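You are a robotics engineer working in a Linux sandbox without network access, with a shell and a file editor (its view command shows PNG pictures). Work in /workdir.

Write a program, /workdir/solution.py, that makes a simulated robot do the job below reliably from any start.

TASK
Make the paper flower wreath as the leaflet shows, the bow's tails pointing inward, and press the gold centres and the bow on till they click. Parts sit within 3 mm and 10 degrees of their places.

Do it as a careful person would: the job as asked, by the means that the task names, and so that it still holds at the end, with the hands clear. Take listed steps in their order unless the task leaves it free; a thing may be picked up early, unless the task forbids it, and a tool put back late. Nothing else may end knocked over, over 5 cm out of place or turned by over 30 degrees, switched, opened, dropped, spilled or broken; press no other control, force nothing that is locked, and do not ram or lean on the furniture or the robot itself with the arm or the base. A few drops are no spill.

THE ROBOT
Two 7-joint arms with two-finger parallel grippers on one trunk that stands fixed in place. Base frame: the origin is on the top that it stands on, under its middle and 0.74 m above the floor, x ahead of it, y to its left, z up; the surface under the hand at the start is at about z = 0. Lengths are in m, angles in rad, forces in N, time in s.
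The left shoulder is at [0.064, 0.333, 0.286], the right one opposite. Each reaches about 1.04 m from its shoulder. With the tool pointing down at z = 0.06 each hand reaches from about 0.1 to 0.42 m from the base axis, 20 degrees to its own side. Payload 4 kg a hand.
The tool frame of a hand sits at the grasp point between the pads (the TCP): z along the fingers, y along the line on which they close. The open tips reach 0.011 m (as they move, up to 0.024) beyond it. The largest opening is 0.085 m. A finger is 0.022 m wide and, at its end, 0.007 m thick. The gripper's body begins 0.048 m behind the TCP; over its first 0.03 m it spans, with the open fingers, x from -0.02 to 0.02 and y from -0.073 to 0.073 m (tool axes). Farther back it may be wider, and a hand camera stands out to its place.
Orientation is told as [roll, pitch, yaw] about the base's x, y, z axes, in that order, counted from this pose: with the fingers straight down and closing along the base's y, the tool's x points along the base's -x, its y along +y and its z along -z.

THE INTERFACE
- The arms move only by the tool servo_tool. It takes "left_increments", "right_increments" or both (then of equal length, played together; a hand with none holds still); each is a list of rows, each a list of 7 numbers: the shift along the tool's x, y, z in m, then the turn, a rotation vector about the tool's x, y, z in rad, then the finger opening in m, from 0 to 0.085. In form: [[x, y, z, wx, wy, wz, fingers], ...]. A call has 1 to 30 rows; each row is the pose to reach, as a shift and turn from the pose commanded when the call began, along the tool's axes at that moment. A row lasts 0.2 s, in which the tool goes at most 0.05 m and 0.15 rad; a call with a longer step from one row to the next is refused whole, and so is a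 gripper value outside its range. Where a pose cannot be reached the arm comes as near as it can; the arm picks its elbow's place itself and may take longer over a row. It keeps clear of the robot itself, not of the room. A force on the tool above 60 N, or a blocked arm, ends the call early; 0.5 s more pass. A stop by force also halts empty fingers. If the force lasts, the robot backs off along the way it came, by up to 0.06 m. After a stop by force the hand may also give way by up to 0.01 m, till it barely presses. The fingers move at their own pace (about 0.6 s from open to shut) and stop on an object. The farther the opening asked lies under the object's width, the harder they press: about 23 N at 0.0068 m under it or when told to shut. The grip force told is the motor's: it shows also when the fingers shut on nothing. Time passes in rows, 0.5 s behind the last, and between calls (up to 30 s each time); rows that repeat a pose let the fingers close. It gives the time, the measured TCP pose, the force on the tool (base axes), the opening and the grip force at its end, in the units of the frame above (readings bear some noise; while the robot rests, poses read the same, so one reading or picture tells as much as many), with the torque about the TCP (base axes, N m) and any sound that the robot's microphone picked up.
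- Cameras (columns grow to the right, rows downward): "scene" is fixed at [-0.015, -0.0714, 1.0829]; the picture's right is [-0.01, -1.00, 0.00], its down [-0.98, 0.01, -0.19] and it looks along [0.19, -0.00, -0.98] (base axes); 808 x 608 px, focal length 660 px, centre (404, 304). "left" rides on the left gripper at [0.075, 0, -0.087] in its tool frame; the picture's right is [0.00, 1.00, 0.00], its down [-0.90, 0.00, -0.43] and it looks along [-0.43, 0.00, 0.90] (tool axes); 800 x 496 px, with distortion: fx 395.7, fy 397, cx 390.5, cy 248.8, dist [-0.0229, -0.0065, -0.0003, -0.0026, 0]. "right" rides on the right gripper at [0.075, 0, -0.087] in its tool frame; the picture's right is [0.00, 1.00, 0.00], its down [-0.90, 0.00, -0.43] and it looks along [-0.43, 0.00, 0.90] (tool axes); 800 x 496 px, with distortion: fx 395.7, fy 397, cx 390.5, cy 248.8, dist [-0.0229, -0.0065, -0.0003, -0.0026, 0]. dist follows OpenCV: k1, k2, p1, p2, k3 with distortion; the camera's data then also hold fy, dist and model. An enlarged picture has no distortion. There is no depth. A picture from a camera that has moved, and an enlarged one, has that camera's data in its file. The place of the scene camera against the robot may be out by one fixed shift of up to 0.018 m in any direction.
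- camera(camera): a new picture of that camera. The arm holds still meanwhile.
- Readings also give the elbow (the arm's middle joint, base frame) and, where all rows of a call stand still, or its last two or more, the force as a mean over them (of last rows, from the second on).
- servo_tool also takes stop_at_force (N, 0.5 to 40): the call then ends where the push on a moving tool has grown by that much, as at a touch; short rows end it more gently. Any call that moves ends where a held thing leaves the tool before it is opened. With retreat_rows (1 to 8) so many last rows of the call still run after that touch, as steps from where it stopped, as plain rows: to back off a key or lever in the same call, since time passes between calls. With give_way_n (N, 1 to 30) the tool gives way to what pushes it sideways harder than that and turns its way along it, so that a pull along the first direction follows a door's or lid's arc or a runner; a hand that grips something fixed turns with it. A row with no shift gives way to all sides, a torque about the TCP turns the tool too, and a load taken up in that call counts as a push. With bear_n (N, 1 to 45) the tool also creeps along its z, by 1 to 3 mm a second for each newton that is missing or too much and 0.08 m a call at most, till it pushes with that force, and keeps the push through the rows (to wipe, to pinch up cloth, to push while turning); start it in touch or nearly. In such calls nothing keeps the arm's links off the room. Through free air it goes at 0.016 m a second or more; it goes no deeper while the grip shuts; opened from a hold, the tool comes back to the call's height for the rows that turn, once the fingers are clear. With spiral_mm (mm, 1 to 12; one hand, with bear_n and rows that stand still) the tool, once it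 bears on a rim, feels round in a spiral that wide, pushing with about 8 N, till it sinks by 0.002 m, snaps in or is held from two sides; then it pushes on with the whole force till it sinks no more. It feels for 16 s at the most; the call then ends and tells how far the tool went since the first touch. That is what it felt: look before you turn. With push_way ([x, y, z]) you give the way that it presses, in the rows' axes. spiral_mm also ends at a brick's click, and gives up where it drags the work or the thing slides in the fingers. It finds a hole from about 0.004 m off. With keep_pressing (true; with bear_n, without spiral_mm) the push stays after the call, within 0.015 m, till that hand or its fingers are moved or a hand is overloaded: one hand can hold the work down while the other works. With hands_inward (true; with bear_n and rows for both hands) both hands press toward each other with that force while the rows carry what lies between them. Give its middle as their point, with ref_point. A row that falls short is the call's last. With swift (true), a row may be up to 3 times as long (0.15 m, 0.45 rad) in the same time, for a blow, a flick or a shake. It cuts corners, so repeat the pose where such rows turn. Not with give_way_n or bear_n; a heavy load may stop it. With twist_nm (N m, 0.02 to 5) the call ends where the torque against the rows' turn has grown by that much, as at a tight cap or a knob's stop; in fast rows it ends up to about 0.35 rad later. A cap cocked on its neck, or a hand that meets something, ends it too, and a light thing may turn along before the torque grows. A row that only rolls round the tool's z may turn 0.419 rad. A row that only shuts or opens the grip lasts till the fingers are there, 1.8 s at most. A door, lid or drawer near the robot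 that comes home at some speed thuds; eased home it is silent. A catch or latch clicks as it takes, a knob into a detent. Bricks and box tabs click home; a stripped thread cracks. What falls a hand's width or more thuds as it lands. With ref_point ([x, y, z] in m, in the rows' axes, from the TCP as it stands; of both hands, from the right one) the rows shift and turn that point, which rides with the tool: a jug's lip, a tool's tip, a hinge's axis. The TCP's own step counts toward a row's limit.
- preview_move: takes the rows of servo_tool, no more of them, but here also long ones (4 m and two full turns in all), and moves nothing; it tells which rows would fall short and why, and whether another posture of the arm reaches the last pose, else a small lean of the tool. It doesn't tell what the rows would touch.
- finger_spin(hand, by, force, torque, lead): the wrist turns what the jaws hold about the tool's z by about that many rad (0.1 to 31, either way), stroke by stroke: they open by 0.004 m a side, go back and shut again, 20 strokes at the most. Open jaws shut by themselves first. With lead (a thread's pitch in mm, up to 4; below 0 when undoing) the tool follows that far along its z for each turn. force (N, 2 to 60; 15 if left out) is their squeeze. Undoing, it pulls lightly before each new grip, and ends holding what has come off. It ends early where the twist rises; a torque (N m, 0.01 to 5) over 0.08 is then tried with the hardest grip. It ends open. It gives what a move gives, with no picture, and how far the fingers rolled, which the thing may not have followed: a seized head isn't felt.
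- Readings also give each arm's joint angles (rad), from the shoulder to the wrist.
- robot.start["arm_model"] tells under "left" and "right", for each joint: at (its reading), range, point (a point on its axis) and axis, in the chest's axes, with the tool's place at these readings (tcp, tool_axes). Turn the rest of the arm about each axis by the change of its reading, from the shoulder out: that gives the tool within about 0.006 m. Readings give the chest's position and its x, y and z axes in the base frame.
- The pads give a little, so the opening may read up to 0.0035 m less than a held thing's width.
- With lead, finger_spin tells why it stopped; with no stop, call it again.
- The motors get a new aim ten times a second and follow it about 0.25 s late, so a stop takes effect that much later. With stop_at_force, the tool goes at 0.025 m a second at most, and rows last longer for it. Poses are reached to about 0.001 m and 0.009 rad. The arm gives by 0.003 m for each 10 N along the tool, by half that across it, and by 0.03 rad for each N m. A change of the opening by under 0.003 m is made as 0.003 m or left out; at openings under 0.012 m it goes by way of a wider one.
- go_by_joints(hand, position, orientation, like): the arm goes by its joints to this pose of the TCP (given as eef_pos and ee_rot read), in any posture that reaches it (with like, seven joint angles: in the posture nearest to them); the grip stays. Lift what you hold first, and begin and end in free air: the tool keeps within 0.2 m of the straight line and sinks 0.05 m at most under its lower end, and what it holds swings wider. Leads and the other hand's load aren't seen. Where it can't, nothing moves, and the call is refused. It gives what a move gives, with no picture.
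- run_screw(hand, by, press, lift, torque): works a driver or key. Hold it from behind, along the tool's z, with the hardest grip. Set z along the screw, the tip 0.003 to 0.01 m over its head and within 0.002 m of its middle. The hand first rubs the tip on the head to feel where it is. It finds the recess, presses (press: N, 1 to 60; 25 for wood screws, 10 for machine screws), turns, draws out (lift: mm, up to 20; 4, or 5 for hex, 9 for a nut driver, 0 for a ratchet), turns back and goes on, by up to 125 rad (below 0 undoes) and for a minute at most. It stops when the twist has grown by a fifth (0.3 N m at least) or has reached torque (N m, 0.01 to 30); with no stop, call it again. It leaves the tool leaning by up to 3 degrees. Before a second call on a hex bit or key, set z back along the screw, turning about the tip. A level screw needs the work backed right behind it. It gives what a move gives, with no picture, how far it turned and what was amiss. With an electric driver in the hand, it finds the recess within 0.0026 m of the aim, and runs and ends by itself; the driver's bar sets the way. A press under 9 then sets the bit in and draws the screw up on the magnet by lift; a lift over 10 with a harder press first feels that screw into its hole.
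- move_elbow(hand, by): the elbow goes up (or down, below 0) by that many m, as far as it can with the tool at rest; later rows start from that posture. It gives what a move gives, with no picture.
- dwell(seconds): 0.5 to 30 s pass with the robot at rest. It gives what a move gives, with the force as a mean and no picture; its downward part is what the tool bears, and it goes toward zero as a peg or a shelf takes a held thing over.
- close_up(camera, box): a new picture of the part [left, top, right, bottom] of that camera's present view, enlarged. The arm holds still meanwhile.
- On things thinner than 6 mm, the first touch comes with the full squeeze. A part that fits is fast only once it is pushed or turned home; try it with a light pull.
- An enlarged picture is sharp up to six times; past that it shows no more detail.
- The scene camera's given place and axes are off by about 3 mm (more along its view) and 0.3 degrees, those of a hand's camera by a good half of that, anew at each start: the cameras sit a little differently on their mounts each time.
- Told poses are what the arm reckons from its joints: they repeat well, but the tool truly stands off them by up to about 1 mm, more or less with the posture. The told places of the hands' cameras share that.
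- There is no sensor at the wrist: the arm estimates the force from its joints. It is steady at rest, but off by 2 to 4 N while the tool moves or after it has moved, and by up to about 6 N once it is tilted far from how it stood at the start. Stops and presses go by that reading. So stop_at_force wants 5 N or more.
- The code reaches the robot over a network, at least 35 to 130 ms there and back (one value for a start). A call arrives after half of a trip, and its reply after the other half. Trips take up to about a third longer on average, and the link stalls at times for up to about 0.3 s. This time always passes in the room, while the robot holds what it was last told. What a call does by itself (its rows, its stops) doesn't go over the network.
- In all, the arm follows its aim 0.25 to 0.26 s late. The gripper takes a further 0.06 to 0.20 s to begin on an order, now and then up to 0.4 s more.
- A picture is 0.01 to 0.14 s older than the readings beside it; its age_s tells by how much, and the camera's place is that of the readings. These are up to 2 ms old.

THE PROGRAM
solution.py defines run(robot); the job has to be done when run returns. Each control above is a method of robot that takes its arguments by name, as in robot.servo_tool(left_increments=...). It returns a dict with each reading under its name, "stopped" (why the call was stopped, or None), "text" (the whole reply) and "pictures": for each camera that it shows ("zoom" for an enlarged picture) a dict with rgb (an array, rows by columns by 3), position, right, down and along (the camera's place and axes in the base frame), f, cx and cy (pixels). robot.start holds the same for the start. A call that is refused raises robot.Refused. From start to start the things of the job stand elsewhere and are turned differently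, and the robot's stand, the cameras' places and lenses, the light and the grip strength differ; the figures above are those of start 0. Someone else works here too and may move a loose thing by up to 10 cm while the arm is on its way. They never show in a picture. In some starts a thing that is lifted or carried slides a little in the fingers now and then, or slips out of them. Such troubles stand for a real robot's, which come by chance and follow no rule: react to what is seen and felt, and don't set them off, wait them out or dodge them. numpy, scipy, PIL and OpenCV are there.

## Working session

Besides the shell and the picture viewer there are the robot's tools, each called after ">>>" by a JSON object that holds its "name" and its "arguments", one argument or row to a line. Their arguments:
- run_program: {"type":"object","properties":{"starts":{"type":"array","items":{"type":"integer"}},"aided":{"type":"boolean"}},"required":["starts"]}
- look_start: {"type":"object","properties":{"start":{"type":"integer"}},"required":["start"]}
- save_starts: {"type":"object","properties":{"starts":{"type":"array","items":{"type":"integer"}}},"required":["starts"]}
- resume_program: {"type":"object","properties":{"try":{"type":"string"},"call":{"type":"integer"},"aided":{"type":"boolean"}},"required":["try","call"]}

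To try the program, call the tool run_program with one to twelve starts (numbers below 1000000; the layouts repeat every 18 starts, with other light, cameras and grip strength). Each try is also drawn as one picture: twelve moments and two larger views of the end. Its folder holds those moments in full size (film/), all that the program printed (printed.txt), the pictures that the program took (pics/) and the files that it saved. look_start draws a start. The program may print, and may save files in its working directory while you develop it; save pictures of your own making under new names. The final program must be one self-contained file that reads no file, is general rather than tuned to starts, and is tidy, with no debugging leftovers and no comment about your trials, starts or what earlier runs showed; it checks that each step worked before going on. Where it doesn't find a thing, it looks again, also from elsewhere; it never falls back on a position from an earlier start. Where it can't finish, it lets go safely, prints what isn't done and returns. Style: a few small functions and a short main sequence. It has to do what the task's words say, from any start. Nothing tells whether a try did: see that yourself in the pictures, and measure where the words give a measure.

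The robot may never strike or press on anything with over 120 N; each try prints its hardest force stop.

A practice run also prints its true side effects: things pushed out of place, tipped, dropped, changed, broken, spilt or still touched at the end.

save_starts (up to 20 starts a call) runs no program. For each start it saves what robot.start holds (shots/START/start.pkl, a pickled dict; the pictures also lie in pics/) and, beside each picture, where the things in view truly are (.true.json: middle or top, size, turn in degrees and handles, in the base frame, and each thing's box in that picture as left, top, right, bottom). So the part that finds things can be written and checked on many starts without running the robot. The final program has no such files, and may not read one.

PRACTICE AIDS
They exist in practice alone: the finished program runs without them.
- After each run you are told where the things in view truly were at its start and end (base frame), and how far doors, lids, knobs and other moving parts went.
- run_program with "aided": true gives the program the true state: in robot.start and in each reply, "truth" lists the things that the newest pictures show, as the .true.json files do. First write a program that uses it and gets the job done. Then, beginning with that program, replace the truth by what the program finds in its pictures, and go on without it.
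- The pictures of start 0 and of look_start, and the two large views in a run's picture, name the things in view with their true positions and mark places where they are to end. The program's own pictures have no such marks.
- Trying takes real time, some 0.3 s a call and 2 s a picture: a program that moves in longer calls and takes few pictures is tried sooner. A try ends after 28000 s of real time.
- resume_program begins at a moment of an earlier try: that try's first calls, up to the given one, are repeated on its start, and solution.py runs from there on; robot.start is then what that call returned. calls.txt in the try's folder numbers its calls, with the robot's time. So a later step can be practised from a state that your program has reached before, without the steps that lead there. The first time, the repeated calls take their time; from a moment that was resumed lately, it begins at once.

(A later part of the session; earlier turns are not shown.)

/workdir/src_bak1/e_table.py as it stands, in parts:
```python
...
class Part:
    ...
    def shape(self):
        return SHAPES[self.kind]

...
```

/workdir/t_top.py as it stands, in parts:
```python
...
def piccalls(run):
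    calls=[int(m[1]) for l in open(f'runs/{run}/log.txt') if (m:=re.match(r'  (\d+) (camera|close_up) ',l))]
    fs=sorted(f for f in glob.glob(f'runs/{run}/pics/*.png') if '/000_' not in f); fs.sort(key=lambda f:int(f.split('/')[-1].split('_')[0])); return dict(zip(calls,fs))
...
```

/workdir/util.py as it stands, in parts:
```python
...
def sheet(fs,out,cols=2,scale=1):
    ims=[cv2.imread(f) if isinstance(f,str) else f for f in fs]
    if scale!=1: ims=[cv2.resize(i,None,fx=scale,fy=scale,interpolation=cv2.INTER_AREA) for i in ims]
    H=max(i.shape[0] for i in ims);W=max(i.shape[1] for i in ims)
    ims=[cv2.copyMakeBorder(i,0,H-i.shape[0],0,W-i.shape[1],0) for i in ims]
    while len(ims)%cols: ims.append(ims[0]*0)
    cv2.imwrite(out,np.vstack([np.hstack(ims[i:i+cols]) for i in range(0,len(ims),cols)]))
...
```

```bash
cd /workdir; ls runs | tail -12; cat lg.sh pv.py slips.py sub.py; ls runs/029*; for d in runs/029*; do echo $d; grep -n '!!' $d/log.txt | tail -50 | cut -c1-140; done
```

```text
024_start21
024_start26
024_start30
025_start21
026_start21
026_start26
026_start30
027_start30
028_start30
029_start21
029_start26
029_start30
#!/bin/bash
# lg.sh run from to
awk -v a=$2 -v b=$3 '/^  [0-9]+ /{c=$1} c>=a&&c<=b' runs/$1/log.txt | sed -E 's/ q \[[^]]*\]//; s/\[ +/[/g; s/ +/ /g; s/\{.camera.: .(left|right).(, .box.*)?\}//' | cut -c1-${4:-170}
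from t_top import *
ims=[]
for a in sys.argv[1:]:
    run,cs=a.split(':'); pc=piccalls(run)
    for c in cs.split(','):
        im=cv2.resize(cv2.imread(pc[int(c)]),(533,330),interpolation=cv2.INTER_AREA); cv2.putText(im,f'{run[-7:]} {c}',(3,14),0,0.5,(255,255,0)); ims.append(im)
sheet(ims,'/workdir/v/a.png',min(3,len(ims)))
import glob,re,os,sys
n=0
for f in sorted(glob.glob('runs/*/log.txt')):
    r=int(f.split('/')[1][:3])
    if r<int(sys.argv[1]): continue
    L=open(f).read().splitlines(); step=['?']; ev=[]; prev=[]
    if any('drop' in x for x in L): continue
    n+=any('=== STEP' in l for l in L)
    for l in L:
        if l.startswith('=== STEP'): step=re.findall(r"'(\w+)'",l)[:3]
        m=re.match(r'\s+slid ([\d.]+)',l)
        if m and float(m[1])>1.6: ev.append(f'{step[0]}:{m[1]}@{prev[-1].split()[0]}')
        if re.match(r'  \d+ t',l): prev.append(l)
        if 'left the fingers' in l: ev.append(f'LOST {step[0]} '+re.sub(r'\s+',' ',prev[-1])[:42])
    if ev: print(f.split('/')[1],ev)
print(n)
def sub(f,a,b,n=1):
    f='/workdir/src/'+f if '/' not in f else f
    s=open(f).read(); assert s.count(a)==n,(f,a,s.count(a)); open(f,'w').write(s.replace(a,b))
runs/029_start21:
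calls.txt
d0010_ring.jpg
d0016_close100.jpg
d0022_peg.jpg
d0027_close100.jpg
d0028_close100.jpg
d0029_close0.jpg
d0030_close100.jpg
d0031_close100.jpg
d0032_close0.jpg
d0036_close100.jpg
d0042_peg.jpg
d0043_close100.jpg
d0046_close100.jpg
d0049_close100.jpg
d0052_close100.jpg
d0059_close100.jpg
d0065_peg.jpg
d0072_close100.jpg
d0072_close58.jpg
d0073_close100.jpg
d0073_close58.jpg
d0074_close100.jpg
d0075_close100.jpg
d0076_close100.jpg
d0077_close100.jpg
d0081_close100.jpg
d0087_peg.jpg
d0088_close100.jpg
d0091_close100.jpg
d0094_close97.jpg
d0097_close100.jpg
d0102_close100.jpg
d0109_peg.jpg
d0114_close100.jpg
d0115_close100.jpg
d0116_close100.jpg
d0117_close100.jpg
d0118_close100.jpg
d0118_close56.jpg
d0119_close0.jpg
d0123_close100.jpg
d0136_close100.jpg
d0142_peg.jpg
d0143_close100.jpg
d0146_close100.jpg
d0149_close97.jpg
d0152_close100.jpg
d0158_close100.jpg
d0166_close0.jpg
d0169_close100.jpg
d0175_peg.jpg
d0182_close100.jpg
d0183_close100.jpg
d0184_close0.jpg
d0185_close100.jpg
d0186_close0.jpg
d0187_close0.jpg
d0191_close100.jpg
d0205_close100.jpg
d0211_peg.jpg
d0212_close100.jpg
d0215_close100.jpg
d0218_close100.jpg
d0221_close100.jpg
d0225_close100.jpg
d0231_peg.jpg
d0236_close100.jpg
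d0237_close0.jpg
d0238_close0.jpg
d0239_close98.jpg
d0240_close100.jpg
d0241_close0.jpg
d0247_close100.jpg
d0254_peg.jpg
d0255_close93.jpg
d0258_close94.jpg
d0261_close91.jpg
d0264_close100.jpg
d0268_close100.jpg
d0274_peg.jpg
d0279_close98.jpg
d0280_close100.jpg
d0281_close100.jpg
d0282_close100.jpg
d0283_close0.jpg
d0284_close0.jpg
d0288_close100.jpg
d0303_close100.jpg
d0309_peg.jpg
d0310_close98.jpg
d0313_close100.jpg
d0316_close100.jpg
d0319_close100.jpg
d0324_close100.jpg
d0331_peg.jpg
d0336_close100.jpg
d0336_close65.jpg
d0337_close100.jpg
d0337_close74.jpg
d0338_close100.jpg
d0339_close100.jpg
d0339_close63.jpg
d0340_close100.jpg
d0341_close100.jpg
d0345_close100.jpg
d0345_close72.jpg
d0356_close100.jpg
d0364_close100.jpg
d0372_close100.jpg
d0380_close100.jpg
d0388_close100.jpg
d0396_close100.jpg
d0404_close100.jpg
d0412_close100.jpg
d0420_close100.jpg
d0428_close100.jpg
d0436_close100.jpg
d0444_close100.jpg
d0452_close100.jpg
d0460_close100.jpg
d0468_close100.jpg
d0476_close100.jpg
d0476_close55.jpg
d0484_close100.jpg
d0492_close95.jpg
film
film.png
log.txt
pics
printed.txt
solution.py
tv0004.pkl
tv0007.pkl
tv0009.pkl
tv0012.pkl
tv0015.pkl
tv0026.pkl
tv0035.pkl
tv0058.pkl
tv0071.pkl
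tv0080.pkl
tv0101.pkl
tv0113.pkl
tv0122.pkl
tv0135.pkl
tv0157.pkl
tv0165.pkl
tv0168.pkl
tv0181.pkl
tv0190.pkl
tv0204.pkl
tv0224.pkl
tv0235.pkl
tv0246.pkl
tv0267.pkl
tv0278.pkl
tv0287.pkl
tv0302.pkl
tv0323.pkl
tv0335.pkl
tv0344.pkl
tv0355.pkl
tv0363.pkl
tv0371.pkl
tv0379.pkl
tv0387.pkl
tv0395.pkl
tv0403.pkl
tv0411.pkl
tv0419.pkl
tv0427.pkl
tv0435.pkl
tv0443.pkl
tv0451.pkl
tv0459.pkl
tv0467.pkl
tv0475.pkl
tv0483.pkl
tv0491.pkl

runs/029_start26:
calls.txt
d0008_ring.jpg
d0014_close100.jpg
d0020_peg.jpg
d0025_close97.jpg
d0026_close100.jpg
d0027_close0.jpg
d0028_close0.jpg
d0029_close0.jpg
d0030_close0.jpg
d0036_close100.jpg
d0043_peg.jpg
d0044_close100.jpg
d0047_close100.jpg
d0050_close100.jpg
d0053_close100.jpg
d0060_close100.jpg
d0066_peg.jpg
d0073_close100.jpg
d0074_close0.jpg
d0075_close100.jpg
d0076_close0.jpg
d0077_close0.jpg
d0078_close0.jpg
d0082_close100.jpg
d0095_close100.jpg
d0101_peg.jpg
d0102_close100.jpg
d0105_close100.jpg
d0108_close100.jpg
d0111_close100.jpg
d0117_close100.jpg
d0123_peg.jpg
d0130_close100.jpg
d0130_close63.jpg
d0131_close100.jpg
d0132_close100.jpg
d0133_close100.jpg
d0134_close100.jpg
d0135_close100.jpg
d0140_close98.jpg
d0154_close100.jpg
d0160_peg.jpg
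d0161_close100.jpg
d0164_close100.jpg
d0167_close100.jpg
d0170_close100.jpg
d0174_close100.jpg
d0180_peg.jpg
d0187_close97.jpg
d0188_close0.jpg
d0189_close0.jpg
d0190_close0.jpg
d0191_close97.jpg
d0192_close0.jpg
d0196_close100.jpg
d0211_close100.jpg
d0217_peg.jpg
d0218_close95.jpg
d0221_close95.jpg
d0224_close91.jpg
d0227_close98.jpg
d0231_close100.jpg
d0237_peg.jpg
d0244_close56.jpg
d0244_close98.jpg
d0245_close58.jpg
d0245_close98.jpg
d0246_close100.jpg
d0247_close100.jpg
d0248_close100.jpg
d0248_close84.jpg
d0249_close84.jpg
d0249_close95.jpg
d0253_close100.jpg
d0264_close100.jpg
d0277_close100.jpg
d0283_peg.jpg
d0284_close95.jpg
d0287_close100.jpg
d0290_close100.jpg
d0296_peg.jpg
d0297_close94.jpg
d0300_close95.jpg
d0303_close94.jpg
d0306_close98.jpg
d0310_close100.jpg
d0316_peg.jpg
d0321_close100.jpg
d0321_close63.jpg
d0322_close100.jpg
d0322_close72.jpg
d0323_close100.jpg
d0323_close61.jpg
d0324_close100.jpg
d0325_close100.jpg
d0326_close100.jpg
d0330_close100.jpg
d0343_close100.jpg
d0349_peg.jpg
d0350_close100.jpg
d0353_close100.jpg
d0356_close100.jpg
d0359_close100.jpg
d0363_close100.jpg
d0369_peg.jpg
d0374_close0.jpg
d0375_close0.jpg
d0375_close59.jpg
d0376_close91.jpg
d0377_close0.jpg
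d0378_close93.jpg
d0379_close0.jpg
d0383_close97.jpg
d0389_peg.jpg
d0390_close97.jpg
d0393_close100.jpg
d0396_close100.jpg
d0399_close100.jpg
d0404_close100.jpg
d0411_peg.jpg
d0418_close100.jpg
d0419_close100.jpg
d0420_close0.jpg
d0421_close100.jpg
d0421_close58.jpg
d0422_close100.jpg
d0422_close63.jpg
d0423_close0.jpg
d0428_close97.jpg
d0434_peg.jpg
d0435_close88.jpg
d0438_close86.jpg
d0441_close87.jpg
d0444_close100.jpg
d0448_close100.jpg
d0454_peg.jpg
d0459_close100.jpg
d0459_close72.jpg
d0460_close100.jpg
d0460_close65.jpg
d0461_close100.jpg
d0461_close76.jpg
d0462_close100.jpg
d0463_close100.jpg
d0464_close100.jpg
d0468_close100.jpg
d0476_close100.jpg
d0484_close100.jpg
d0492_close100.jpg
d0500_close100.jpg
d0508_close100.jpg
d0519_close100.jpg
d0526_close100.jpg
d0526_close66.jpg
d0527_close0.jpg
d0527_close60.jpg
d0528_close100.jpg
d0529_close0.jpg
d0529_close66.jpg
d0530_close0.jpg
d0530_close79.jpg
d0531_close0.jpg
d0535_close100.jpg
d0543_close100.jpg
d0551_close100.jpg
d0559_close100.jpg
d0567_close100.jpg
d0575_close100.jpg
d0584_close100.jpg
d0593_close100.jpg
d0593_close71.jpg
d0602_close100.jpg
d0610_close100.jpg
d0617_close100.jpg
d0617_close64.jpg
d0618_close100.jpg
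d0619_close0.jpg
d0619_close61.jpg
d0620_close100.jpg
d0620_close66.jpg
d0621_close100.jpg
d0622_close0.jpg
d0622_close76.jpg
d0626_close100.jpg
d0634_close100.jpg
film
film.png
log.txt
pics
printed.txt
solution.py
tv0003.pkl
tv0005.pkl
tv0007.pkl
tv0010.pkl
tv0013.pkl
tv0024.pkl
tv0035.pkl
tv0059.pkl
tv0072.pkl
tv0081.pkl
tv0094.pkl
tv0116.pkl
tv0129.pkl
tv0139.pkl
tv0153.pkl
tv0173.pkl
tv0186.pkl
tv0195.pkl
tv0210.pkl
tv0230.pkl
tv0243.pkl
tv0252.pkl
tv0263.pkl
tv0276.pkl
tv0309.pkl
tv0320.pkl
tv0329.pkl
tv0342.pkl
tv0362.pkl
tv0373.pkl
tv0382.pkl
tv0403.pkl
tv0417.pkl
tv0427.pkl
tv0447.pkl
tv0458.pkl
tv0467.pkl
tv0475.pkl
tv0483.pkl
tv0491.pkl
tv0499.pkl
tv0507.pkl
tv0518.pkl
tv0525.pkl
tv0534.pkl
tv0542.pkl
tv0550.pkl
tv0558.pkl
tv0566.pkl
tv0574.pkl
tv0583.pkl
tv0592.pkl
tv0601.pkl
tv0609.pkl
tv0616.pkl
tv0625.pkl
tv0633.pkl

runs/029_start30:
calls.txt
d0008_ring.jpg
d0015_close100.jpg
d0028_close100.jpg
d0034_peg.jpg
d0039_close100.jpg
d0040_close100.jpg
d0041_close0.jpg
d0042_close0.jpg
d0043_close0.jpg
d0044_close0.jpg
d0048_close100.jpg
d0061_close100.jpg
d0067_peg.jpg
d0068_close100.jpg
d0071_close100.jpg
d0074_close97.jpg
d0077_close100.jpg
d0081_close100.jpg
d0094_close100.jpg
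d0100_peg.jpg
d0105_close100.jpg
d0106_close100.jpg
d0107_close100.jpg
d0108_close100.jpg
d0109_close0.jpg
d0110_close0.jpg
d0114_close100.jpg
d0120_peg.jpg
d0121_close100.jpg
d0124_close100.jpg
d0127_close97.jpg
d0130_close100.jpg
d0137_close100.jpg
d0145_close0.jpg
d0148_close100.jpg
d0154_peg.jpg
d0159_close100.jpg
d0160_close100.jpg
d0161_close100.jpg
d0162_close100.jpg
d0163_close100.jpg
d0164_close100.jpg
d0170_close100.jpg
d0176_peg.jpg
d0177_close100.jpg
d0180_close100.jpg
d0183_close97.jpg
d0186_close100.jpg
d0190_close100.jpg
d0196_peg.jpg
d0201_close0.jpg
d0202_close100.jpg
d0203_close0.jpg
d0204_close100.jpg
d0205_close0.jpg
d0206_close100.jpg
d0210_close98.jpg
d0225_close100.jpg
d0231_peg.jpg
d0232_close100.jpg
d0235_close100.jpg
d0238_close100.jpg
d0241_close100.jpg
d0248_close100.jpg
d0254_peg.jpg
d0259_close100.jpg
d0260_close100.jpg
d0261_close0.jpg
d0261_close57.jpg
d0262_close0.jpg
d0262_close57.jpg
d0263_close100.jpg
d0264_close100.jpg
d0268_close100.jpg
d0281_close100.jpg
d0287_peg.jpg
d0288_close94.jpg
d0291_close95.jpg
d0294_close100.jpg
d0297_close100.jpg
d0301_close100.jpg
d0307_peg.jpg
d0312_close100.jpg
d0312_close65.jpg
d0313_close100.jpg
d0313_close70.jpg
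d0314_close100.jpg
d0315_close100.jpg
d0316_close100.jpg
d0316_close65.jpg
d0317_close100.jpg
d0321_close100.jpg
d0327_peg.jpg
d0328_close100.jpg
d0331_close100.jpg
d0334_close100.jpg
d0337_close100.jpg
d0345_close100.jpg
d0351_peg.jpg
d0356_close100.jpg
d0357_close0.jpg
d0357_close71.jpg
d0358_close100.jpg
d0358_close70.jpg
d0359_close100.jpg
d0360_close0.jpg
d0360_close71.jpg
d0361_close100.jpg
d0365_close100.jpg
d0377_close100.jpg
d0385_close100.jpg
d0388_close100.jpg
d0403_close100.jpg
d0409_peg.jpg
d0410_close95.jpg
d0413_close97.jpg
d0416_close97.jpg
d0419_close100.jpg
d0426_close100.jpg
d0432_peg.jpg
d0437_close100.jpg
d0437_close60.jpg
d0438_close100.jpg
d0439_close100.jpg
d0439_close61.jpg
d0440_close100.jpg
d0441_close0.jpg
d0441_close55.jpg
d0442_close0.jpg
d0446_close100.jpg
d0452_peg.jpg
d0453_close98.jpg
d0456_close100.jpg
d0459_close100.jpg
d0462_close100.jpg
d0467_close100.jpg
d0474_peg.jpg
d0480_close100.jpg
d0481_close100.jpg
d0482_close0.jpg
d0482_close58.jpg
d0483_close100.jpg
d0484_close100.jpg
d0484_close59.jpg
d0485_close0.jpg
d0496_close58.jpg
d0496_close59.jpg
d0496_close60.jpg
d0496_close68.jpg
d0496_close82.jpg
d0502_peg.jpg
d0507_close56.jpg
d0507_close73.jpg
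d0511_close57.jpg
d0511_close70.jpg
d0511_close72.jpg
d0515_close55.jpg
d0515_close56.jpg
d0515_close58.jpg
d0515_close69.jpg
d0519_close56.jpg
d0519_close62.jpg
d0519_close78.jpg
d0519_close86.jpg
d0539_close57.jpg
d0539_close60.jpg
d0539_close65.jpg
d0539_close74.jpg
d0539_close75.jpg
d0542_close57.jpg
d0542_close63.jpg
d0542_close68.jpg
d0542_close69.jpg
d0542_close72.jpg
d0545_close57.jpg
d0545_close61.jpg
d0545_close69.jpg
d0545_close71.jpg
d0545_close72.jpg
d0551_peg.jpg
d0552_close74.jpg
d0555_close72.jpg
d0558_close71.jpg
d0561_peg.jpg
d0562_close74.jpg
d0565_close68.jpg
d0568_close70.jpg
d0571_peg.jpg
d0572_close73.jpg
d0575_close69.jpg
d0578_close72.jpg
d0588_close55.jpg
d0588_close65.jpg
d0588_close68.jpg
d0588_close71.jpg
d0588_close74.jpg
d0595_close55.jpg
d0595_close65.jpg
d0595_close67.jpg
d0595_close70.jpg
d0595_close72.jpg
d0601_close62.jpg
d0601_close70.jpg
d0601_close72.jpg
d0607_peg.jpg
d0608_close73.jpg
d0611_close69.jpg
d0614_close69.jpg
d0617_peg.jpg
d0618_close70.jpg
d0621_close69.jpg
d0624_close68.jpg
d0627_peg.jpg
d0628_close70.jpg
d0631_close69.jpg
d0634_close69.jpg
d0644_close59.jpg
d0644_close69.jpg
d0644_close75.jpg
d0650_close57.jpg
d0650_close61.jpg
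d0650_close62.jpg
d0650_close74.jpg
d0650_close76.jpg
d0656_close55.jpg
d0656_close61.jpg
d0656_close66.jpg
d0656_close71.jpg
d0656_close73.jpg
d0662_close63.jpg
d0662_close67.jpg
d0662_close72.jpg
d0662_close75.jpg
d0668_close56.jpg
d0668_close61.jpg
d0668_close67.jpg
d0668_close71.jpg
d0668_close72.jpg
d0674_close63.jpg
d0674_close68.jpg
d0674_close72.jpg
d0674_close74.jpg
d0680_close56.jpg
d0680_close62.jpg
d0680_close66.jpg
d0680_close71.jpg
d0680_close72.jpg
d0686_close65.jpg
d0686_close66.jpg
d0686_close73.jpg
d0686_close74.jpg
d0692_close60.jpg
d0692_close69.jpg
d0692_close71.jpg
d0692_close72.jpg
d0698_peg.jpg
d0699_close70.jpg
d0702_close68.jpg
d0705_close70.jpg
d0708_peg.jpg
d0709_close71.jpg
d0712_close67.jpg
d0715_close66.jpg
d0718_peg.jpg
d0719_close72.jpg
d0722_close68.jpg
d0725_close68.jpg
d0735_close58.jpg
d0735_close70.jpg
d0735_close72.jpg
d0735_close76.jpg
d0741_peg.jpg
d0742_close70.jpg
d0745_close68.jpg
d0748_close69.jpg
d0751_peg.jpg
d0752_close71.jpg
d0755_close70.jpg
d0758_close69.jpg
d0785_close55.jpg
d0785_close56.jpg
d0785_close57.jpg
d0785_close61.jpg
d0785_close73.jpg
d0793_close58.jpg
d0793_close60.jpg
d0793_close66.jpg
d0793_close68.jpg
d0794_close57.jpg
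d0794_close59.jpg
d0794_close68.jpg
d0794_close69.jpg
d0797_close56.jpg
d0797_close64.jpg
d0804_close57.jpg
d0804_close77.jpg
d0810_close63.jpg
d0813_close58.jpg
d0818_close56.jpg
d0818_close65.jpg
d0818_close71.jpg
d0823_close57.jpg
d0823_close62.jpg
d0823_close63.jpg
d0823_close64.jpg
d0831_close59.jpg
d0831_close62.jpg
d0831_close66.jpg
d0831_close74.jpg
d0832_close59.jpg
d0832_close61.jpg
d0832_close65.jpg
d0832_close74.jpg
d0837_close57.jpg
d0837_close58.jpg
d0837_close59.jpg
d0840_close67.jpg
d0845_close56.jpg
d0845_close63.jpg
d0845_close69.jpg
d0848_close55.jpg
d0848_close66.jpg
d0848_close67.jpg
d0848_close75.jpg
d0866_close58.jpg
d0866_close81.jpg
d0869_close55.jpg
d0869_close59.jpg
d0869_close70.jpg
d0869_close81.jpg
d0889_close57.jpg
d0889_close69.jpg
d0889_close77.jpg
d0892_close55.jpg
d0892_close59.jpg
d0892_close63.jpg
d0892_close79.jpg
d0895_close56.jpg
d0895_close57.jpg
d0895_close63.jpg
d0895_close77.jpg
d0898_close57.jpg
d0898_close61.jpg
d0898_close63.jpg
d0898_close67.jpg
d0898_close78.jpg
d0920_close58.jpg
d0920_close59.jpg
d0920_close65.jpg
d0920_close66.jpg
d0920_close87.jpg
d0926_peg.jpg
d0927_close80.jpg
d0930_close75.jpg
d0933_close74.jpg
d0955_close55.jpg
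d0955_close59.jpg
d0955_close60.jpg
d0955_close68.jpg
d0961_close60.jpg
d0961_close63.jpg
d0961_close65.jpg
d0961_close84.jpg
d0961_close85.jpg
d0964_close55.jpg
d0964_close62.jpg
d0964_close71.jpg
d0964_close79.jpg
d0972_close56.jpg
d0972_close64.jpg
d0972_close73.jpg
d0972_close81.jpg
d0980_close55.jpg
d0980_close63.jpg
d0980_close73.jpg
d0980_close80.jpg
d0988_close63.jpg
d0988_close72.jpg
d0988_close81.jpg
d0996_close64.jpg
d0996_close71.jpg
d0996_close80.jpg
d1004_close55.jpg
d1004_close64.jpg
d1004_close72.jpg
d1004_close80.jpg
d1012_close55.jpg
d1012_close64.jpg
d1012_close73.jpg
d1012_close81.jpg
d1020_close62.jpg
d1020_close72.jpg
d1020_close80.jpg
d1028_close64.jpg
d1028_close72.jpg
d1028_close81.jpg
d1036_close55.jpg
d1036_close64.jpg
d1036_close73.jpg
d1036_close80.jpg
d1044_close55.jpg
d1044_close63.jpg
d1044_close72.jpg
d1044_close80.jpg
d1052_close55.jpg
d1052_close62.jpg
d1052_close72.jpg
d1052_close80.jpg
d1060_close64.jpg
d1060_close71.jpg
d1060_close81.jpg
d1068_close63.jpg
d1068_close71.jpg
d1068_close81.jpg
d1076_close57.jpg
d1076_close63.jpg
d1076_close72.jpg
d1076_close78.jpg
d1084_close56.jpg
d1084_close62.jpg
d1084_close72.jpg
d1084_close78.jpg
d1092_close56.jpg
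d1092_close63.jpg
d1092_close73.jpg
d1092_close79.jpg
d1100_close56.jpg
d1100_close62.jpg
d1100_close73.jpg
d1100_close80.jpg
film
film.png
log.txt
pics
printed.txt
solution.py
tv0003.pkl
tv0005.pkl
tv0007.pkl
tv0010.pkl
tv0014.pkl
tv0027.pkl
tv0038.pkl
tv0047.pkl
tv0060.pkl
tv0080.pkl
tv0093.pkl
tv0104.pkl
tv0113.pkl
tv0136.pkl
tv0144.pkl
tv0147.pkl
tv0158.pkl
tv0169.pkl
tv0189.pkl
tv0200.pkl
tv0209.pkl
tv0224.pkl
tv0247.pkl
tv0258.pkl
tv0267.pkl
tv0280.pkl
tv0300.pkl
tv0311.pkl
tv0320.pkl
tv0344.pkl
tv0355.pkl
tv0364.pkl
tv0376.pkl
tv0384.pkl
tv0387.pkl
tv0402.pkl
tv0425.pkl
tv0436.pkl
tv0445.pkl
tv0466.pkl
tv0479.pkl
tv0490.pkl
tv0493.pkl
tv0495.pkl
tv0506.pkl
tv0510.pkl
tv0514.pkl
tv0518.pkl
tv0538.pkl
tv0541.pkl
tv0544.pkl
tv0587.pkl
tv0594.pkl
tv0600.pkl
tv0643.pkl
tv0649.pkl
tv0655.pkl
tv0661.pkl
tv0667.pkl
tv0673.pkl
tv0679.pkl
tv0685.pkl
tv0691.pkl
tv0734.pkl
tv0784.pkl
tv0789.pkl
tv0792.pkl
tv0796.pkl
tv0803.pkl
tv0809.pkl
tv0812.pkl
tv0817.pkl
tv0822.pkl
tv0826.pkl
tv0830.pkl
tv0836.pkl
tv0839.pkl
tv0844.pkl
tv0847.pkl
tv0865.pkl
tv0868.pkl
tv0888.pkl
tv0891.pkl
tv0894.pkl
tv0897.pkl
tv0916.pkl
tv0919.pkl
tv0944.pkl
tv0947.pkl
tv0949.pkl
tv0952.pkl
tv0954.pkl
tv0960.pkl
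tv0963.pkl
tv0971.pkl
tv0979.pkl
tv0987.pkl
tv0995.pkl
tv1003.pkl
tv1011.pkl
tv1019.pkl
tv1027.pkl
tv1035.pkl
tv1043.pkl
tv1051.pkl
tv1059.pkl
tv1067.pkl
tv1075.pkl
tv1083.pkl
tv1091.pkl
tv1099.pkl
runs/029_start21
575:!! Trouble with the blue large: the part left the fingers.
614:!! pick  r113 z2 t21 grip0 rel21
686:!! drop ('small', 'white') 1.0
688:!! Trouble with the white small: the part left the fingers.
727:!! pick  r29 z-0 t0 grip1 rel30
732:!! Trouble with the white small: the fingers did not close on it.
746:!! pick  r29 z0 t0 grip1 rel30
751:!! Trouble with the white small: the fingers did not close on it.
761:!! pick  r29 z-0 t0 grip1 rel18
766:!! Trouble with the white small: the fingers did not close on it.
776:!! pick  r29 z-0 t0 grip1 rel18
781:!! Trouble with the white small: the fingers did not close on it.
791:!! pick  r29 z-0 t0 grip1 rel18
796:!! Trouble with the white small: the fingers did not close on it.
806:!! pick  r29 z0 t0 grip1 rel18
811:!! Trouble with the white small: the fingers did not close on it.
821:!! pick  r29 z0 t0 grip1 rel18
826:!! Trouble with the white small: the fingers did not close on it.
837:!! pick  r29 z-0 t0 grip1 rel24
842:!! Trouble with the white small: the fingers did not close on it.
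853:!! pick  r29 z-0 t0 grip1 rel24
858:!! Trouble with the white small: the fingers did not close on it.
868:!! pick  r29 z-0 t0 grip1 rel24
873:!! Trouble with the white small: the fingers did not close on it.
883:!! pick  r29 z-0 t0 grip1 rel24
888:!! Trouble with the white small: the fingers did not close on it.
898:!! pick  r29 z-0 t0 grip1 rel24
903:!! Trouble with the white small: the fingers did not close on it.
913:!! pick  r29 z0 t0 grip1 rel24
918:!! Trouble with the white small: the fingers did not close on it.
928:!! pick  r29 z-0 t0 grip1 rel30
933:!! Trouble with the white small: the fingers did not close on it.
943:!! pick  r29 z-0 t0 grip1 rel24
948:!! Trouble with the white small: the fingers did not close on it.
958:!! pick  r29 z0 t0 grip1 rel18
963:!! Trouble with the white small: the fingers did not close on it.
973:!! pick  r29 z-0 t0 grip1 rel18
978:!! Trouble with the white small: the fingers did not close on it.
988:!! pick  r29 z0 t0 grip1 rel24
993:!! Trouble with the white small: the fingers did not close on it.
1003:!! pick  r29 z-0 t0 grip1 rel24
1008:!! Trouble with the white small: the fingers did not close on it.
1010:!! Stopped: the white small could not be put on.
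1011:!! Not done: the white small on the white peg.
1012:!! Not done: the red small on the red peg.
1013:!! Not done: the blue small on the blue peg.
1014:!! Not done: the gold centre on the white peg.
1015:!! Not done: the gold centre on the red peg.
1016:!! Not done: the gold centre on the blue peg.
1017:!! Not done: the purple bow on the bow peg.
runs/029_start26
786:!! pick  r113 z0 t0 grip0 rel0
837:!! drop ('small', 'red') 1.3
839:!! Trouble with the red small: the part left the fingers.
880:!! pick  r115 z0 t0 grip0 rel0
929:!! drop ('small', 'blue') 1.0
931:!! Trouble with the blue small: the part left the fingers.
970:!! pick  r29 z0 t0 grip1 rel0
975:!! Trouble with the blue small: the fingers did not close on it.
985:!! pick  r29 z0 t0 grip1 rel0
990:!! Trouble with the blue small: the fingers did not close on it.
1000:!! pick  r29 z0 t0 grip1 rel0
1005:!! Trouble with the blue small: the fingers did not close on it.
1015:!! pick  r29 z1 t0 grip1 rel0
1020:!! Trouble with the blue small: the fingers did not close on it.
1030:!! pick  r29 z0 t0 grip1 rel0
1035:!! Trouble with the blue small: the fingers did not close on it.
1045:!! pick  r30 z1 t0 grip1 rel0
1050:!! Trouble with the blue small: the fingers did not close on it.
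1066:!! pick  r31 z-1 t0 grip1 rel30
1071:!! Trouble with the blue small: the part left the fingers.
1111:!! pick  r30 z-1 t0 grip1 rel30
1116:!! Trouble with the blue small: the fingers did not close on it.
1126:!! pick  r30 z-1 t0 grip1 rel30
1131:!! Trouble with the blue small: the fingers did not close on it.
1141:!! pick  r30 z-1 t0 grip1 rel30
1146:!! Trouble with the blue small: the fingers did not close on it.
1156:!! pick  r30 z-1 t0 grip1 rel30
1161:!! Trouble with the blue small: the fingers did not close on it.
1171:!! pick  r30 z-1 t0 grip1 rel30
1176:!! Trouble with the blue small: the fingers did not close on it.
1186:!! pick  r30 z-1 t0 grip1 rel30
1191:!! Trouble with the blue small: the fingers did not close on it.
1202:!! pick  r30 z-1 t0 grip2 rel0
1207:!! Trouble with the blue small: the fingers did not close on it.
1218:!! pick  r30 z-1 t0 grip1 rel30
1223:!! Trouble with the blue small: the fingers did not close on it.
1234:!! pick  r29 z1 t0 grip2 rel0
1239:!! Trouble with the blue small: the fingers did not close on it.
1249:!! pick  r29 z0 t0 grip1 rel0
1254:!! Trouble with the blue small: the part left the fingers.
1293:!! pick  r28 z1 t0 grip1 rel0
1298:!! Trouble with the blue small: the fingers did not close on it.
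1308:!! pick  r28 z0 t0 grip1 rel0
1313:!! Trouble with the blue small: the part left the fingers.
1314:!! Stopped: the blue small could not be put on.
1315:!! Not done: the blue small on the blue peg.
1316:!! Not done: the gold centre on the white peg.
1317:!! Not done: the gold centre on the red peg.
1318:!! Not done: the gold centre on the blue peg.
1319:!! Not done: the purple bow on the bow peg.
runs/029_start30
1408:!! Trouble with the gold centre: it does not stay in its place.
1480:!! Trouble with the gold centre: it does not go on its peg.
1562:!! Trouble with the gold centre: it is not on its peg.
1585:!! Trouble with the gold centre: it is not where it was seen.
1651:!! Trouble with the gold centre: it does not stay in its place.
1683:!! Trouble with the gold centre: it is not where it was seen.
1746:!! pick fallen r69 z18 t0 grip1 rel24
1869:!! Trouble with the gold centre: it is not where it was seen.
1924:!! Trouble with the gold centre: it is not where it was seen.
1939:!! Trouble with the gold centre: it is not where it was seen.
1978:!! pick  r69 z20 t0 grip0 rel12
1983:!! Trouble with the gold centre: the fingers did not close on it.
1995:!! pick  r69 z20 t0 grip0 rel6
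2000:!! Trouble with the gold centre: the fingers did not close on it.
2012:!! pick  r69 z20 t0 grip0 rel6
2017:!! Trouble with the gold centre: the fingers did not close on it.
2029:!! pick  r69 z20 t0 grip0 rel6
2034:!! Trouble with the gold centre: the fingers did not close on it.
2046:!! pick  r69 z20 t0 grip0 rel6
2051:!! Trouble with the gold centre: the fingers did not close on it.
2063:!! pick  r69 z20 t0 grip0 rel6
2068:!! Trouble with the gold centre: the fingers did not close on it.
2080:!! pick  r69 z20 t0 grip0 rel6
2085:!! Trouble with the gold centre: the fingers did not close on it.
2097:!! pick  r69 z20 t0 grip0 rel6
2102:!! Trouble with the gold centre: the fingers did not close on it.
2114:!! pick  r69 z20 t0 grip0 rel6
2119:!! Trouble with the gold centre: the fingers did not close on it.
2131:!! pick  r69 z20 t0 grip0 rel6
2136:!! Trouble with the gold centre: the fingers did not close on it.
2148:!! pick  r69 z20 t0 grip0 rel6
2153:!! Trouble with the gold centre: the fingers did not close on it.
2165:!! pick  r69 z20 t0 grip0 rel6
2170:!! Trouble with the gold centre: the fingers did not close on it.
2182:!! pick  r69 z20 t0 grip0 rel6
2187:!! Trouble with the gold centre: the fingers did not close on it.
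2199:!! pick  r69 z20 t0 grip0 rel6
2204:!! Trouble with the gold centre: the fingers did not close on it.
2216:!! pick  r69 z20 t0 grip0 rel12
2221:!! Trouble with the gold centre: the fingers did not close on it.
2233:!! pick  r69 z20 t0 grip0 rel12
2238:!! Trouble with the gold centre: the fingers did not close on it.
2250:!! pick  r69 z20 t0 grip0 rel12
2255:!! Trouble with the gold centre: the fingers did not close on it.
2267:!! pick  r69 z20 t0 grip0 rel12
2272:!! Trouble with the gold centre: the fingers did not close on it.
2274:!! Stopped: the gold centre could not be put on.
2275:!! Not done: the gold centre on the red peg.
2276:!! Not done: the gold centre on the blue peg.
2277:!! Not done: the purple bow on the bow peg.
```

```bash
cd /workdir; cat t_top.py | head -40; cat util.py; python - <<'E'
import glob,cv2,re
from util import sheet
cs=[496,507,511,515,519,539,545,552,588,601,644,785,793,804,818,831,866,889,920,961,1004,1100]
ims=[]
from t_top import piccalls
pc=piccalls('029_start30')
for c in cs:
    im=cv2.imread(pc[c]); h,w=im.shape[:2]
    im=cv2.resize(im[:,w//2-h//2:w//2+h//2],(240,240),interpolation=cv2.INTER_AREA); cv2.putText(im,str(c),(3,14),0,0.5,(255,255,0)); ims.append(im)
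sheet(ims,'/workdir/v/a.png',6)
E
```

```text
import sys,re,glob
from util import *
exec(open('core.py').read())
def state(run,call):
    """joints and widths at a call, from the log"""
    s=start(int(run.split('start')[1])%18); st={k:(np.array(s[k+'_joint angles']),0.085) for k in('left','right')}
    for l in open(f'runs/{run}/log.txt'):
        m=re.match(r'  (\d+) t\d+ \w\w (\w) .* w ([\d.]+) g .* q \[([^]]*)\]',l)
        if m and int(m[1])<=call: st['left' if m[2]=='l' else 'right']=(np.array(m[4].split(),float),float(m[3])/1e3)
        m=re.match(r'leaflet \(([-\d.]+),([-\d.]+),.*yaw ([-\d.]+)',l)
        if m: L=pose((float(m[1])/1e3,float(m[2])/1e3,0),float(m[3])*DEG)
    sp=[MAST]
    for k,(q,w) in st.items(): c=Chain(s,k); sp+=[c.spheres(q[None],w)[0],c.column]
    return L,np.concatenate(sp)
def piccalls(run):
    calls=[int(m[1]) for l in open(f'runs/{run}/log.txt') if (m:=re.match(r'  (\d+) (camera|close_up) ',l))]
    fs=sorted(f for f in glob.glob(f'runs/{run}/pics/*.png') if '/000_' not in f); fs.sort(key=lambda f:int(f.split('/')[-1].split('_')[0])); return dict(zip(calls,fs))
def pic(run,call): return Picture.of(load(piccalls(run)[call]))
COL={'green':(0,255,0),'gold':(0,255,255),'purple':(255,0,255),'red':(0,0,255),'blue':(255,128,0),'white':(255,255,255)}
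def show(run,call):
    L,sp=state(run,call); p=pic(run,call); masks,shown=top_view(p,L,sp)
    im=cv2.remap(np.clip(np.exp(p.log)-8,0,255).astype(np.uint8)[...,::-1].copy(),p.project(TABLE).astype(np.float32),None,cv2.INTER_LINEAR)
    im[~shown]//=3
    for k,m in masks.items(): im[m&~(cv2.erode(m.astype('u1'),np.ones((3,3)))>0)]=COL[k]
    for k,c,pl in find_blobs(masks,shown): cv2.circle(im,tuple(int(v) for v in cell_of(pl)[::-1]),22,(0,128,255),1)
    im=im[::-1,::-1][40:,100:700].copy(); cv2.putText(im,f'{run} {call}',(3,14),0,0.5,(255,255,0)); return im
if __name__=='__main__':
    sheet([show(*a.split(':')[:1],int(a.split(':')[1])) for a in sys.argv[1:]],'v/a.png',3)
import cv2,numpy as np,json,pickle
def sheet(fs,out,cols=2,scale=1):
    ims=[cv2.imread(f) if isinstance(f,str) else f for f in fs]
    if scale!=1: ims=[cv2.resize(i,None,fx=scale,fy=scale,interpolation=cv2.INTER_AREA) for i in ims]
    H=max(i.shape[0] for i in ims);W=max(i.shape[1] for i in ims)
    ims=[cv2.copyMakeBorder(i,0,H-i.shape[0],0,W-i.shape[1],0) for i in ims]
    while len(ims)%cols: ims.append(ims[0]*0)
    cv2.imwrite(out,np.vstack([np.hstack(ims[i:i+cols]) for i in range(0,len(ims),cols)]))
def load(path):
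    path=path.replace('.png','').replace('.json','')
    c=json.load(open(path+'.json'))
    for k in ('position','right','down','along','dist'):
        if k in c: c[k]=np.array(c[k],float)
    c['rgb']=cv2.imread(path+'.png')[...,::-1].copy()
    return c
def start(i): return pickle.load(open(f'/workdir/shots/{i}/start.pkl','rb'))
def truth(i):
    T={}
    for c in ('scene','left','right'):
        for t in json.load(open(f'/workdir/shots/{i}/pics/000_{c}.true.json'))['things']:
            T[(t['name'],tuple(t['centre']))]=t
    return list(T.values())
```

View /workdir/v/a.png

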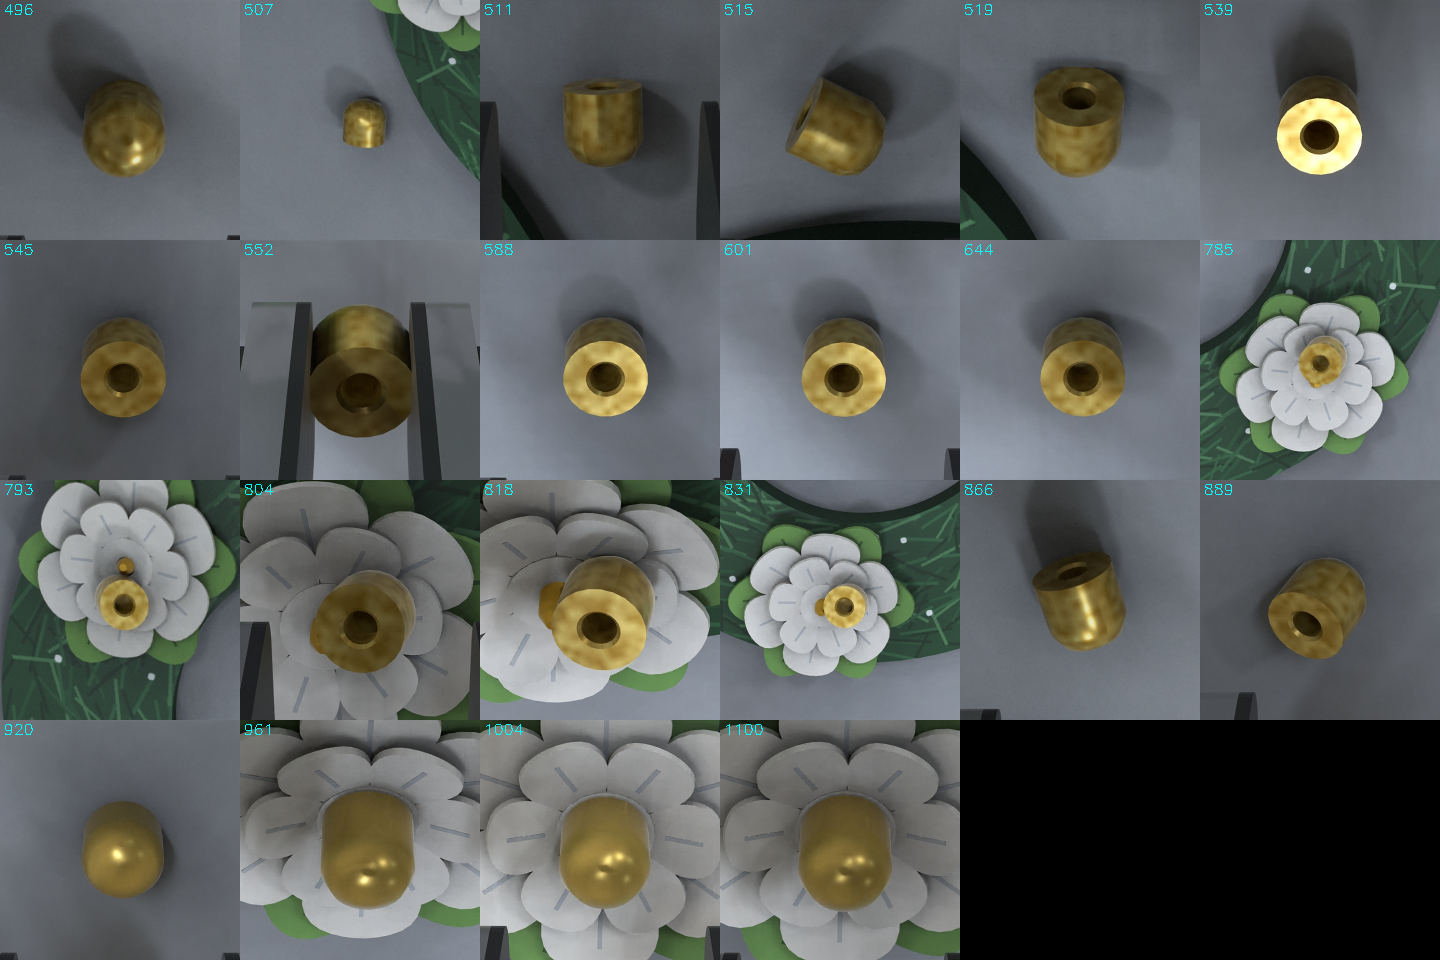

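```bash
cd /workdir; ./lg.sh 029_start30 505 540 130 | grep -v "rough" | cut -c1-130 | head -70
```

```text
 505 t813 go r [276. 92.5 247.1] [-0.2 0. -150. ] w 19.1 g 0.0 F [-1.3, 0.8, 0.0] 
 way right cost 0.1 clear [233.98 82.043 108.512] 
 506 camera 
 507 close_up 
search took 4.536958932876587
 508 t816 se r [275.6 92.7 247. ] [-0.1 0. -149.9] w 23.0 g 0.0 F [-1.4, 0.8, -0.4] 
 509 t825 go r [187.3 162.3 74.8] [-0.2 18. 18.1] w 23.0 g 0.0 F [-0.6, -0.3, -0.4] 
 way right cost 9.8 clear [218.721 101.224 82.06 ] width 0.0125 direct False
 510 camera 
 511 close_up 
 512 t832 go r [193.5 172.9 110.5] [-0.3 -0.1 -42.1] w 23.0 g 0.1 F [-1.4, -1.0, -1.0] 
 513 t834 go r [187.1 161.6 74.8] [0.2 0.1 -42.1] w 23.0 g 0.0 F [-2.8, -1.3, -0.2] 
 way right cost 1.6 clear [215.294 98.929 55.895] width 0.0125 direct True
 514 camera 
 515 close_up 
 516 t837 go r [193.4 172.9 109.8] [0.2 0.1 -43.9] w 23.0 g 0.1 F [0.1, -2.6, -0.9] 
 517 t840 go r [179.5 158.2 74.9] [-0.1 -24.1 21.3] w 23.0 g 0.0 F [-0.5, -2.4, 1.0] 
 way right cost 13.5 clear [222.768 99.276 42.098] width 0.0125 direct False
 518 camera 
 519 close_up 
!! pick fallen r112 z0 t0 grip1 rel24
 520 t843 se r [179.7 158.9 48.9] [-0.1 -23.9 21.2] w 23.0 g 0.1 F [-0.7, -0.8, 0.1] 
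 521 t845 se r [180.3 159.1 29.4] [0. -23.9 21.2] w 23.0 g 0.1 F [-0.7, -1.2, 1.0] 
 522 t847 se r [180.3 159. 29.3] [0. -23.9 21.2] w 11.7 g 28.7 F [-0.7, -1.2, 1.0] 
 523 t849 se r [180.3 159.2 75.1] [0. -23.9 21.2] w 11.7 g 28.8 F [-2.6, -0.8, 1.2] 
 524 t855 go r [198.7 -86.9 110.1] [0.1 -0.2 -113.9] w 11.7 g 28.5 F [0.1, 0.2, 0.4] 
 525 t858 go r [295.1 202.2 72.3] [-0.2 35.4 -116.2] w 11.7 g 29.2 F [-0.3, -2.2, 1.1] 
 526 t860 go r [340.2 384.1 74.8] [-0.1 70. -120.1] w 11.7 g 28.0 F [-1.0, -2.4, 1.8] 
 way right cost 2.2 clear [84.679 111.441 110.601] 
 527 t862 se r [340.4 384. 33.5] [-0.1 70. -120.2] w 11.7 g 28.7 F [-1.3, -2.8, 2.0] 
 528 t865 se r [340.7 384.5 20.6] [0. 69.7 -120.1] w 11.7 g 28.4 F [-2.3, -1.6, 5.4] 
 529 t866 se r [340.8 384.5 20.5] [-0.4 69.7 -120.5] w 26.9 g 0.0 F [-2.1, -1.7, 4.7] 
 530 t868 se r [340.1 383.5 74.9] [-0.5 70. -120.5] w 26.9 g 0.1 F [-1.3, -3.7, 0.5] 
 531 t873 go r [435.1 291.7 166.6] [-7.1 46.5 -131.4] w 26.9 g 0.1 F [-1.0, -2.1, 0.7] 
 532 t876 go r [443.9 79. 288.2] [-4.8 23.8 -137.8] w 26.9 g 0.0 F [-1.7, -0.9, 0.8] 
 533 t879 go r [318.8 -179. 419.9] [-0.2 0.3 -150. ] w 26.9 g 0.1 F [-0.2, -0.7, 0.1] 
 534 t881 go r [359.8 -329. 420. ] [-0.2 0.1 -180. ] w 26.9 g 0.0 F [-0.8, -0.4, 0.1] 
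 535 t883 se l [359.8 328.5 420.1] [0.1 0.2 -179.9] w 22.2 g 0.2 F [-0.5, 1.4, -0.6] 
 536 t885 go l [408.1 371.2 228.6] [-0.1 0.3 -140.1] w 22.2 g 0.1 F [-1.1, 0.8, 0.5] 
 537 t888 go l [349.9 399.7 74.6] [-0.1 0. -99.9] w 22.2 g 0.0 F [0.6, 0.5, 0.2] 
 way left cost 0.6 clear [112.389 143.166 185.677] width 0.0125 direct True
 538 camera 
 539 close_up 
 540 t899 go l [351.6 395.5 74.6] [-0.2 -0.2 84.2] w 22.2 g 0.1 F [-1.4, 0.9, 0.1] 
 way left cost 4.9 clear [108.782 178.423 180.251] width 0.0125 direct False
```

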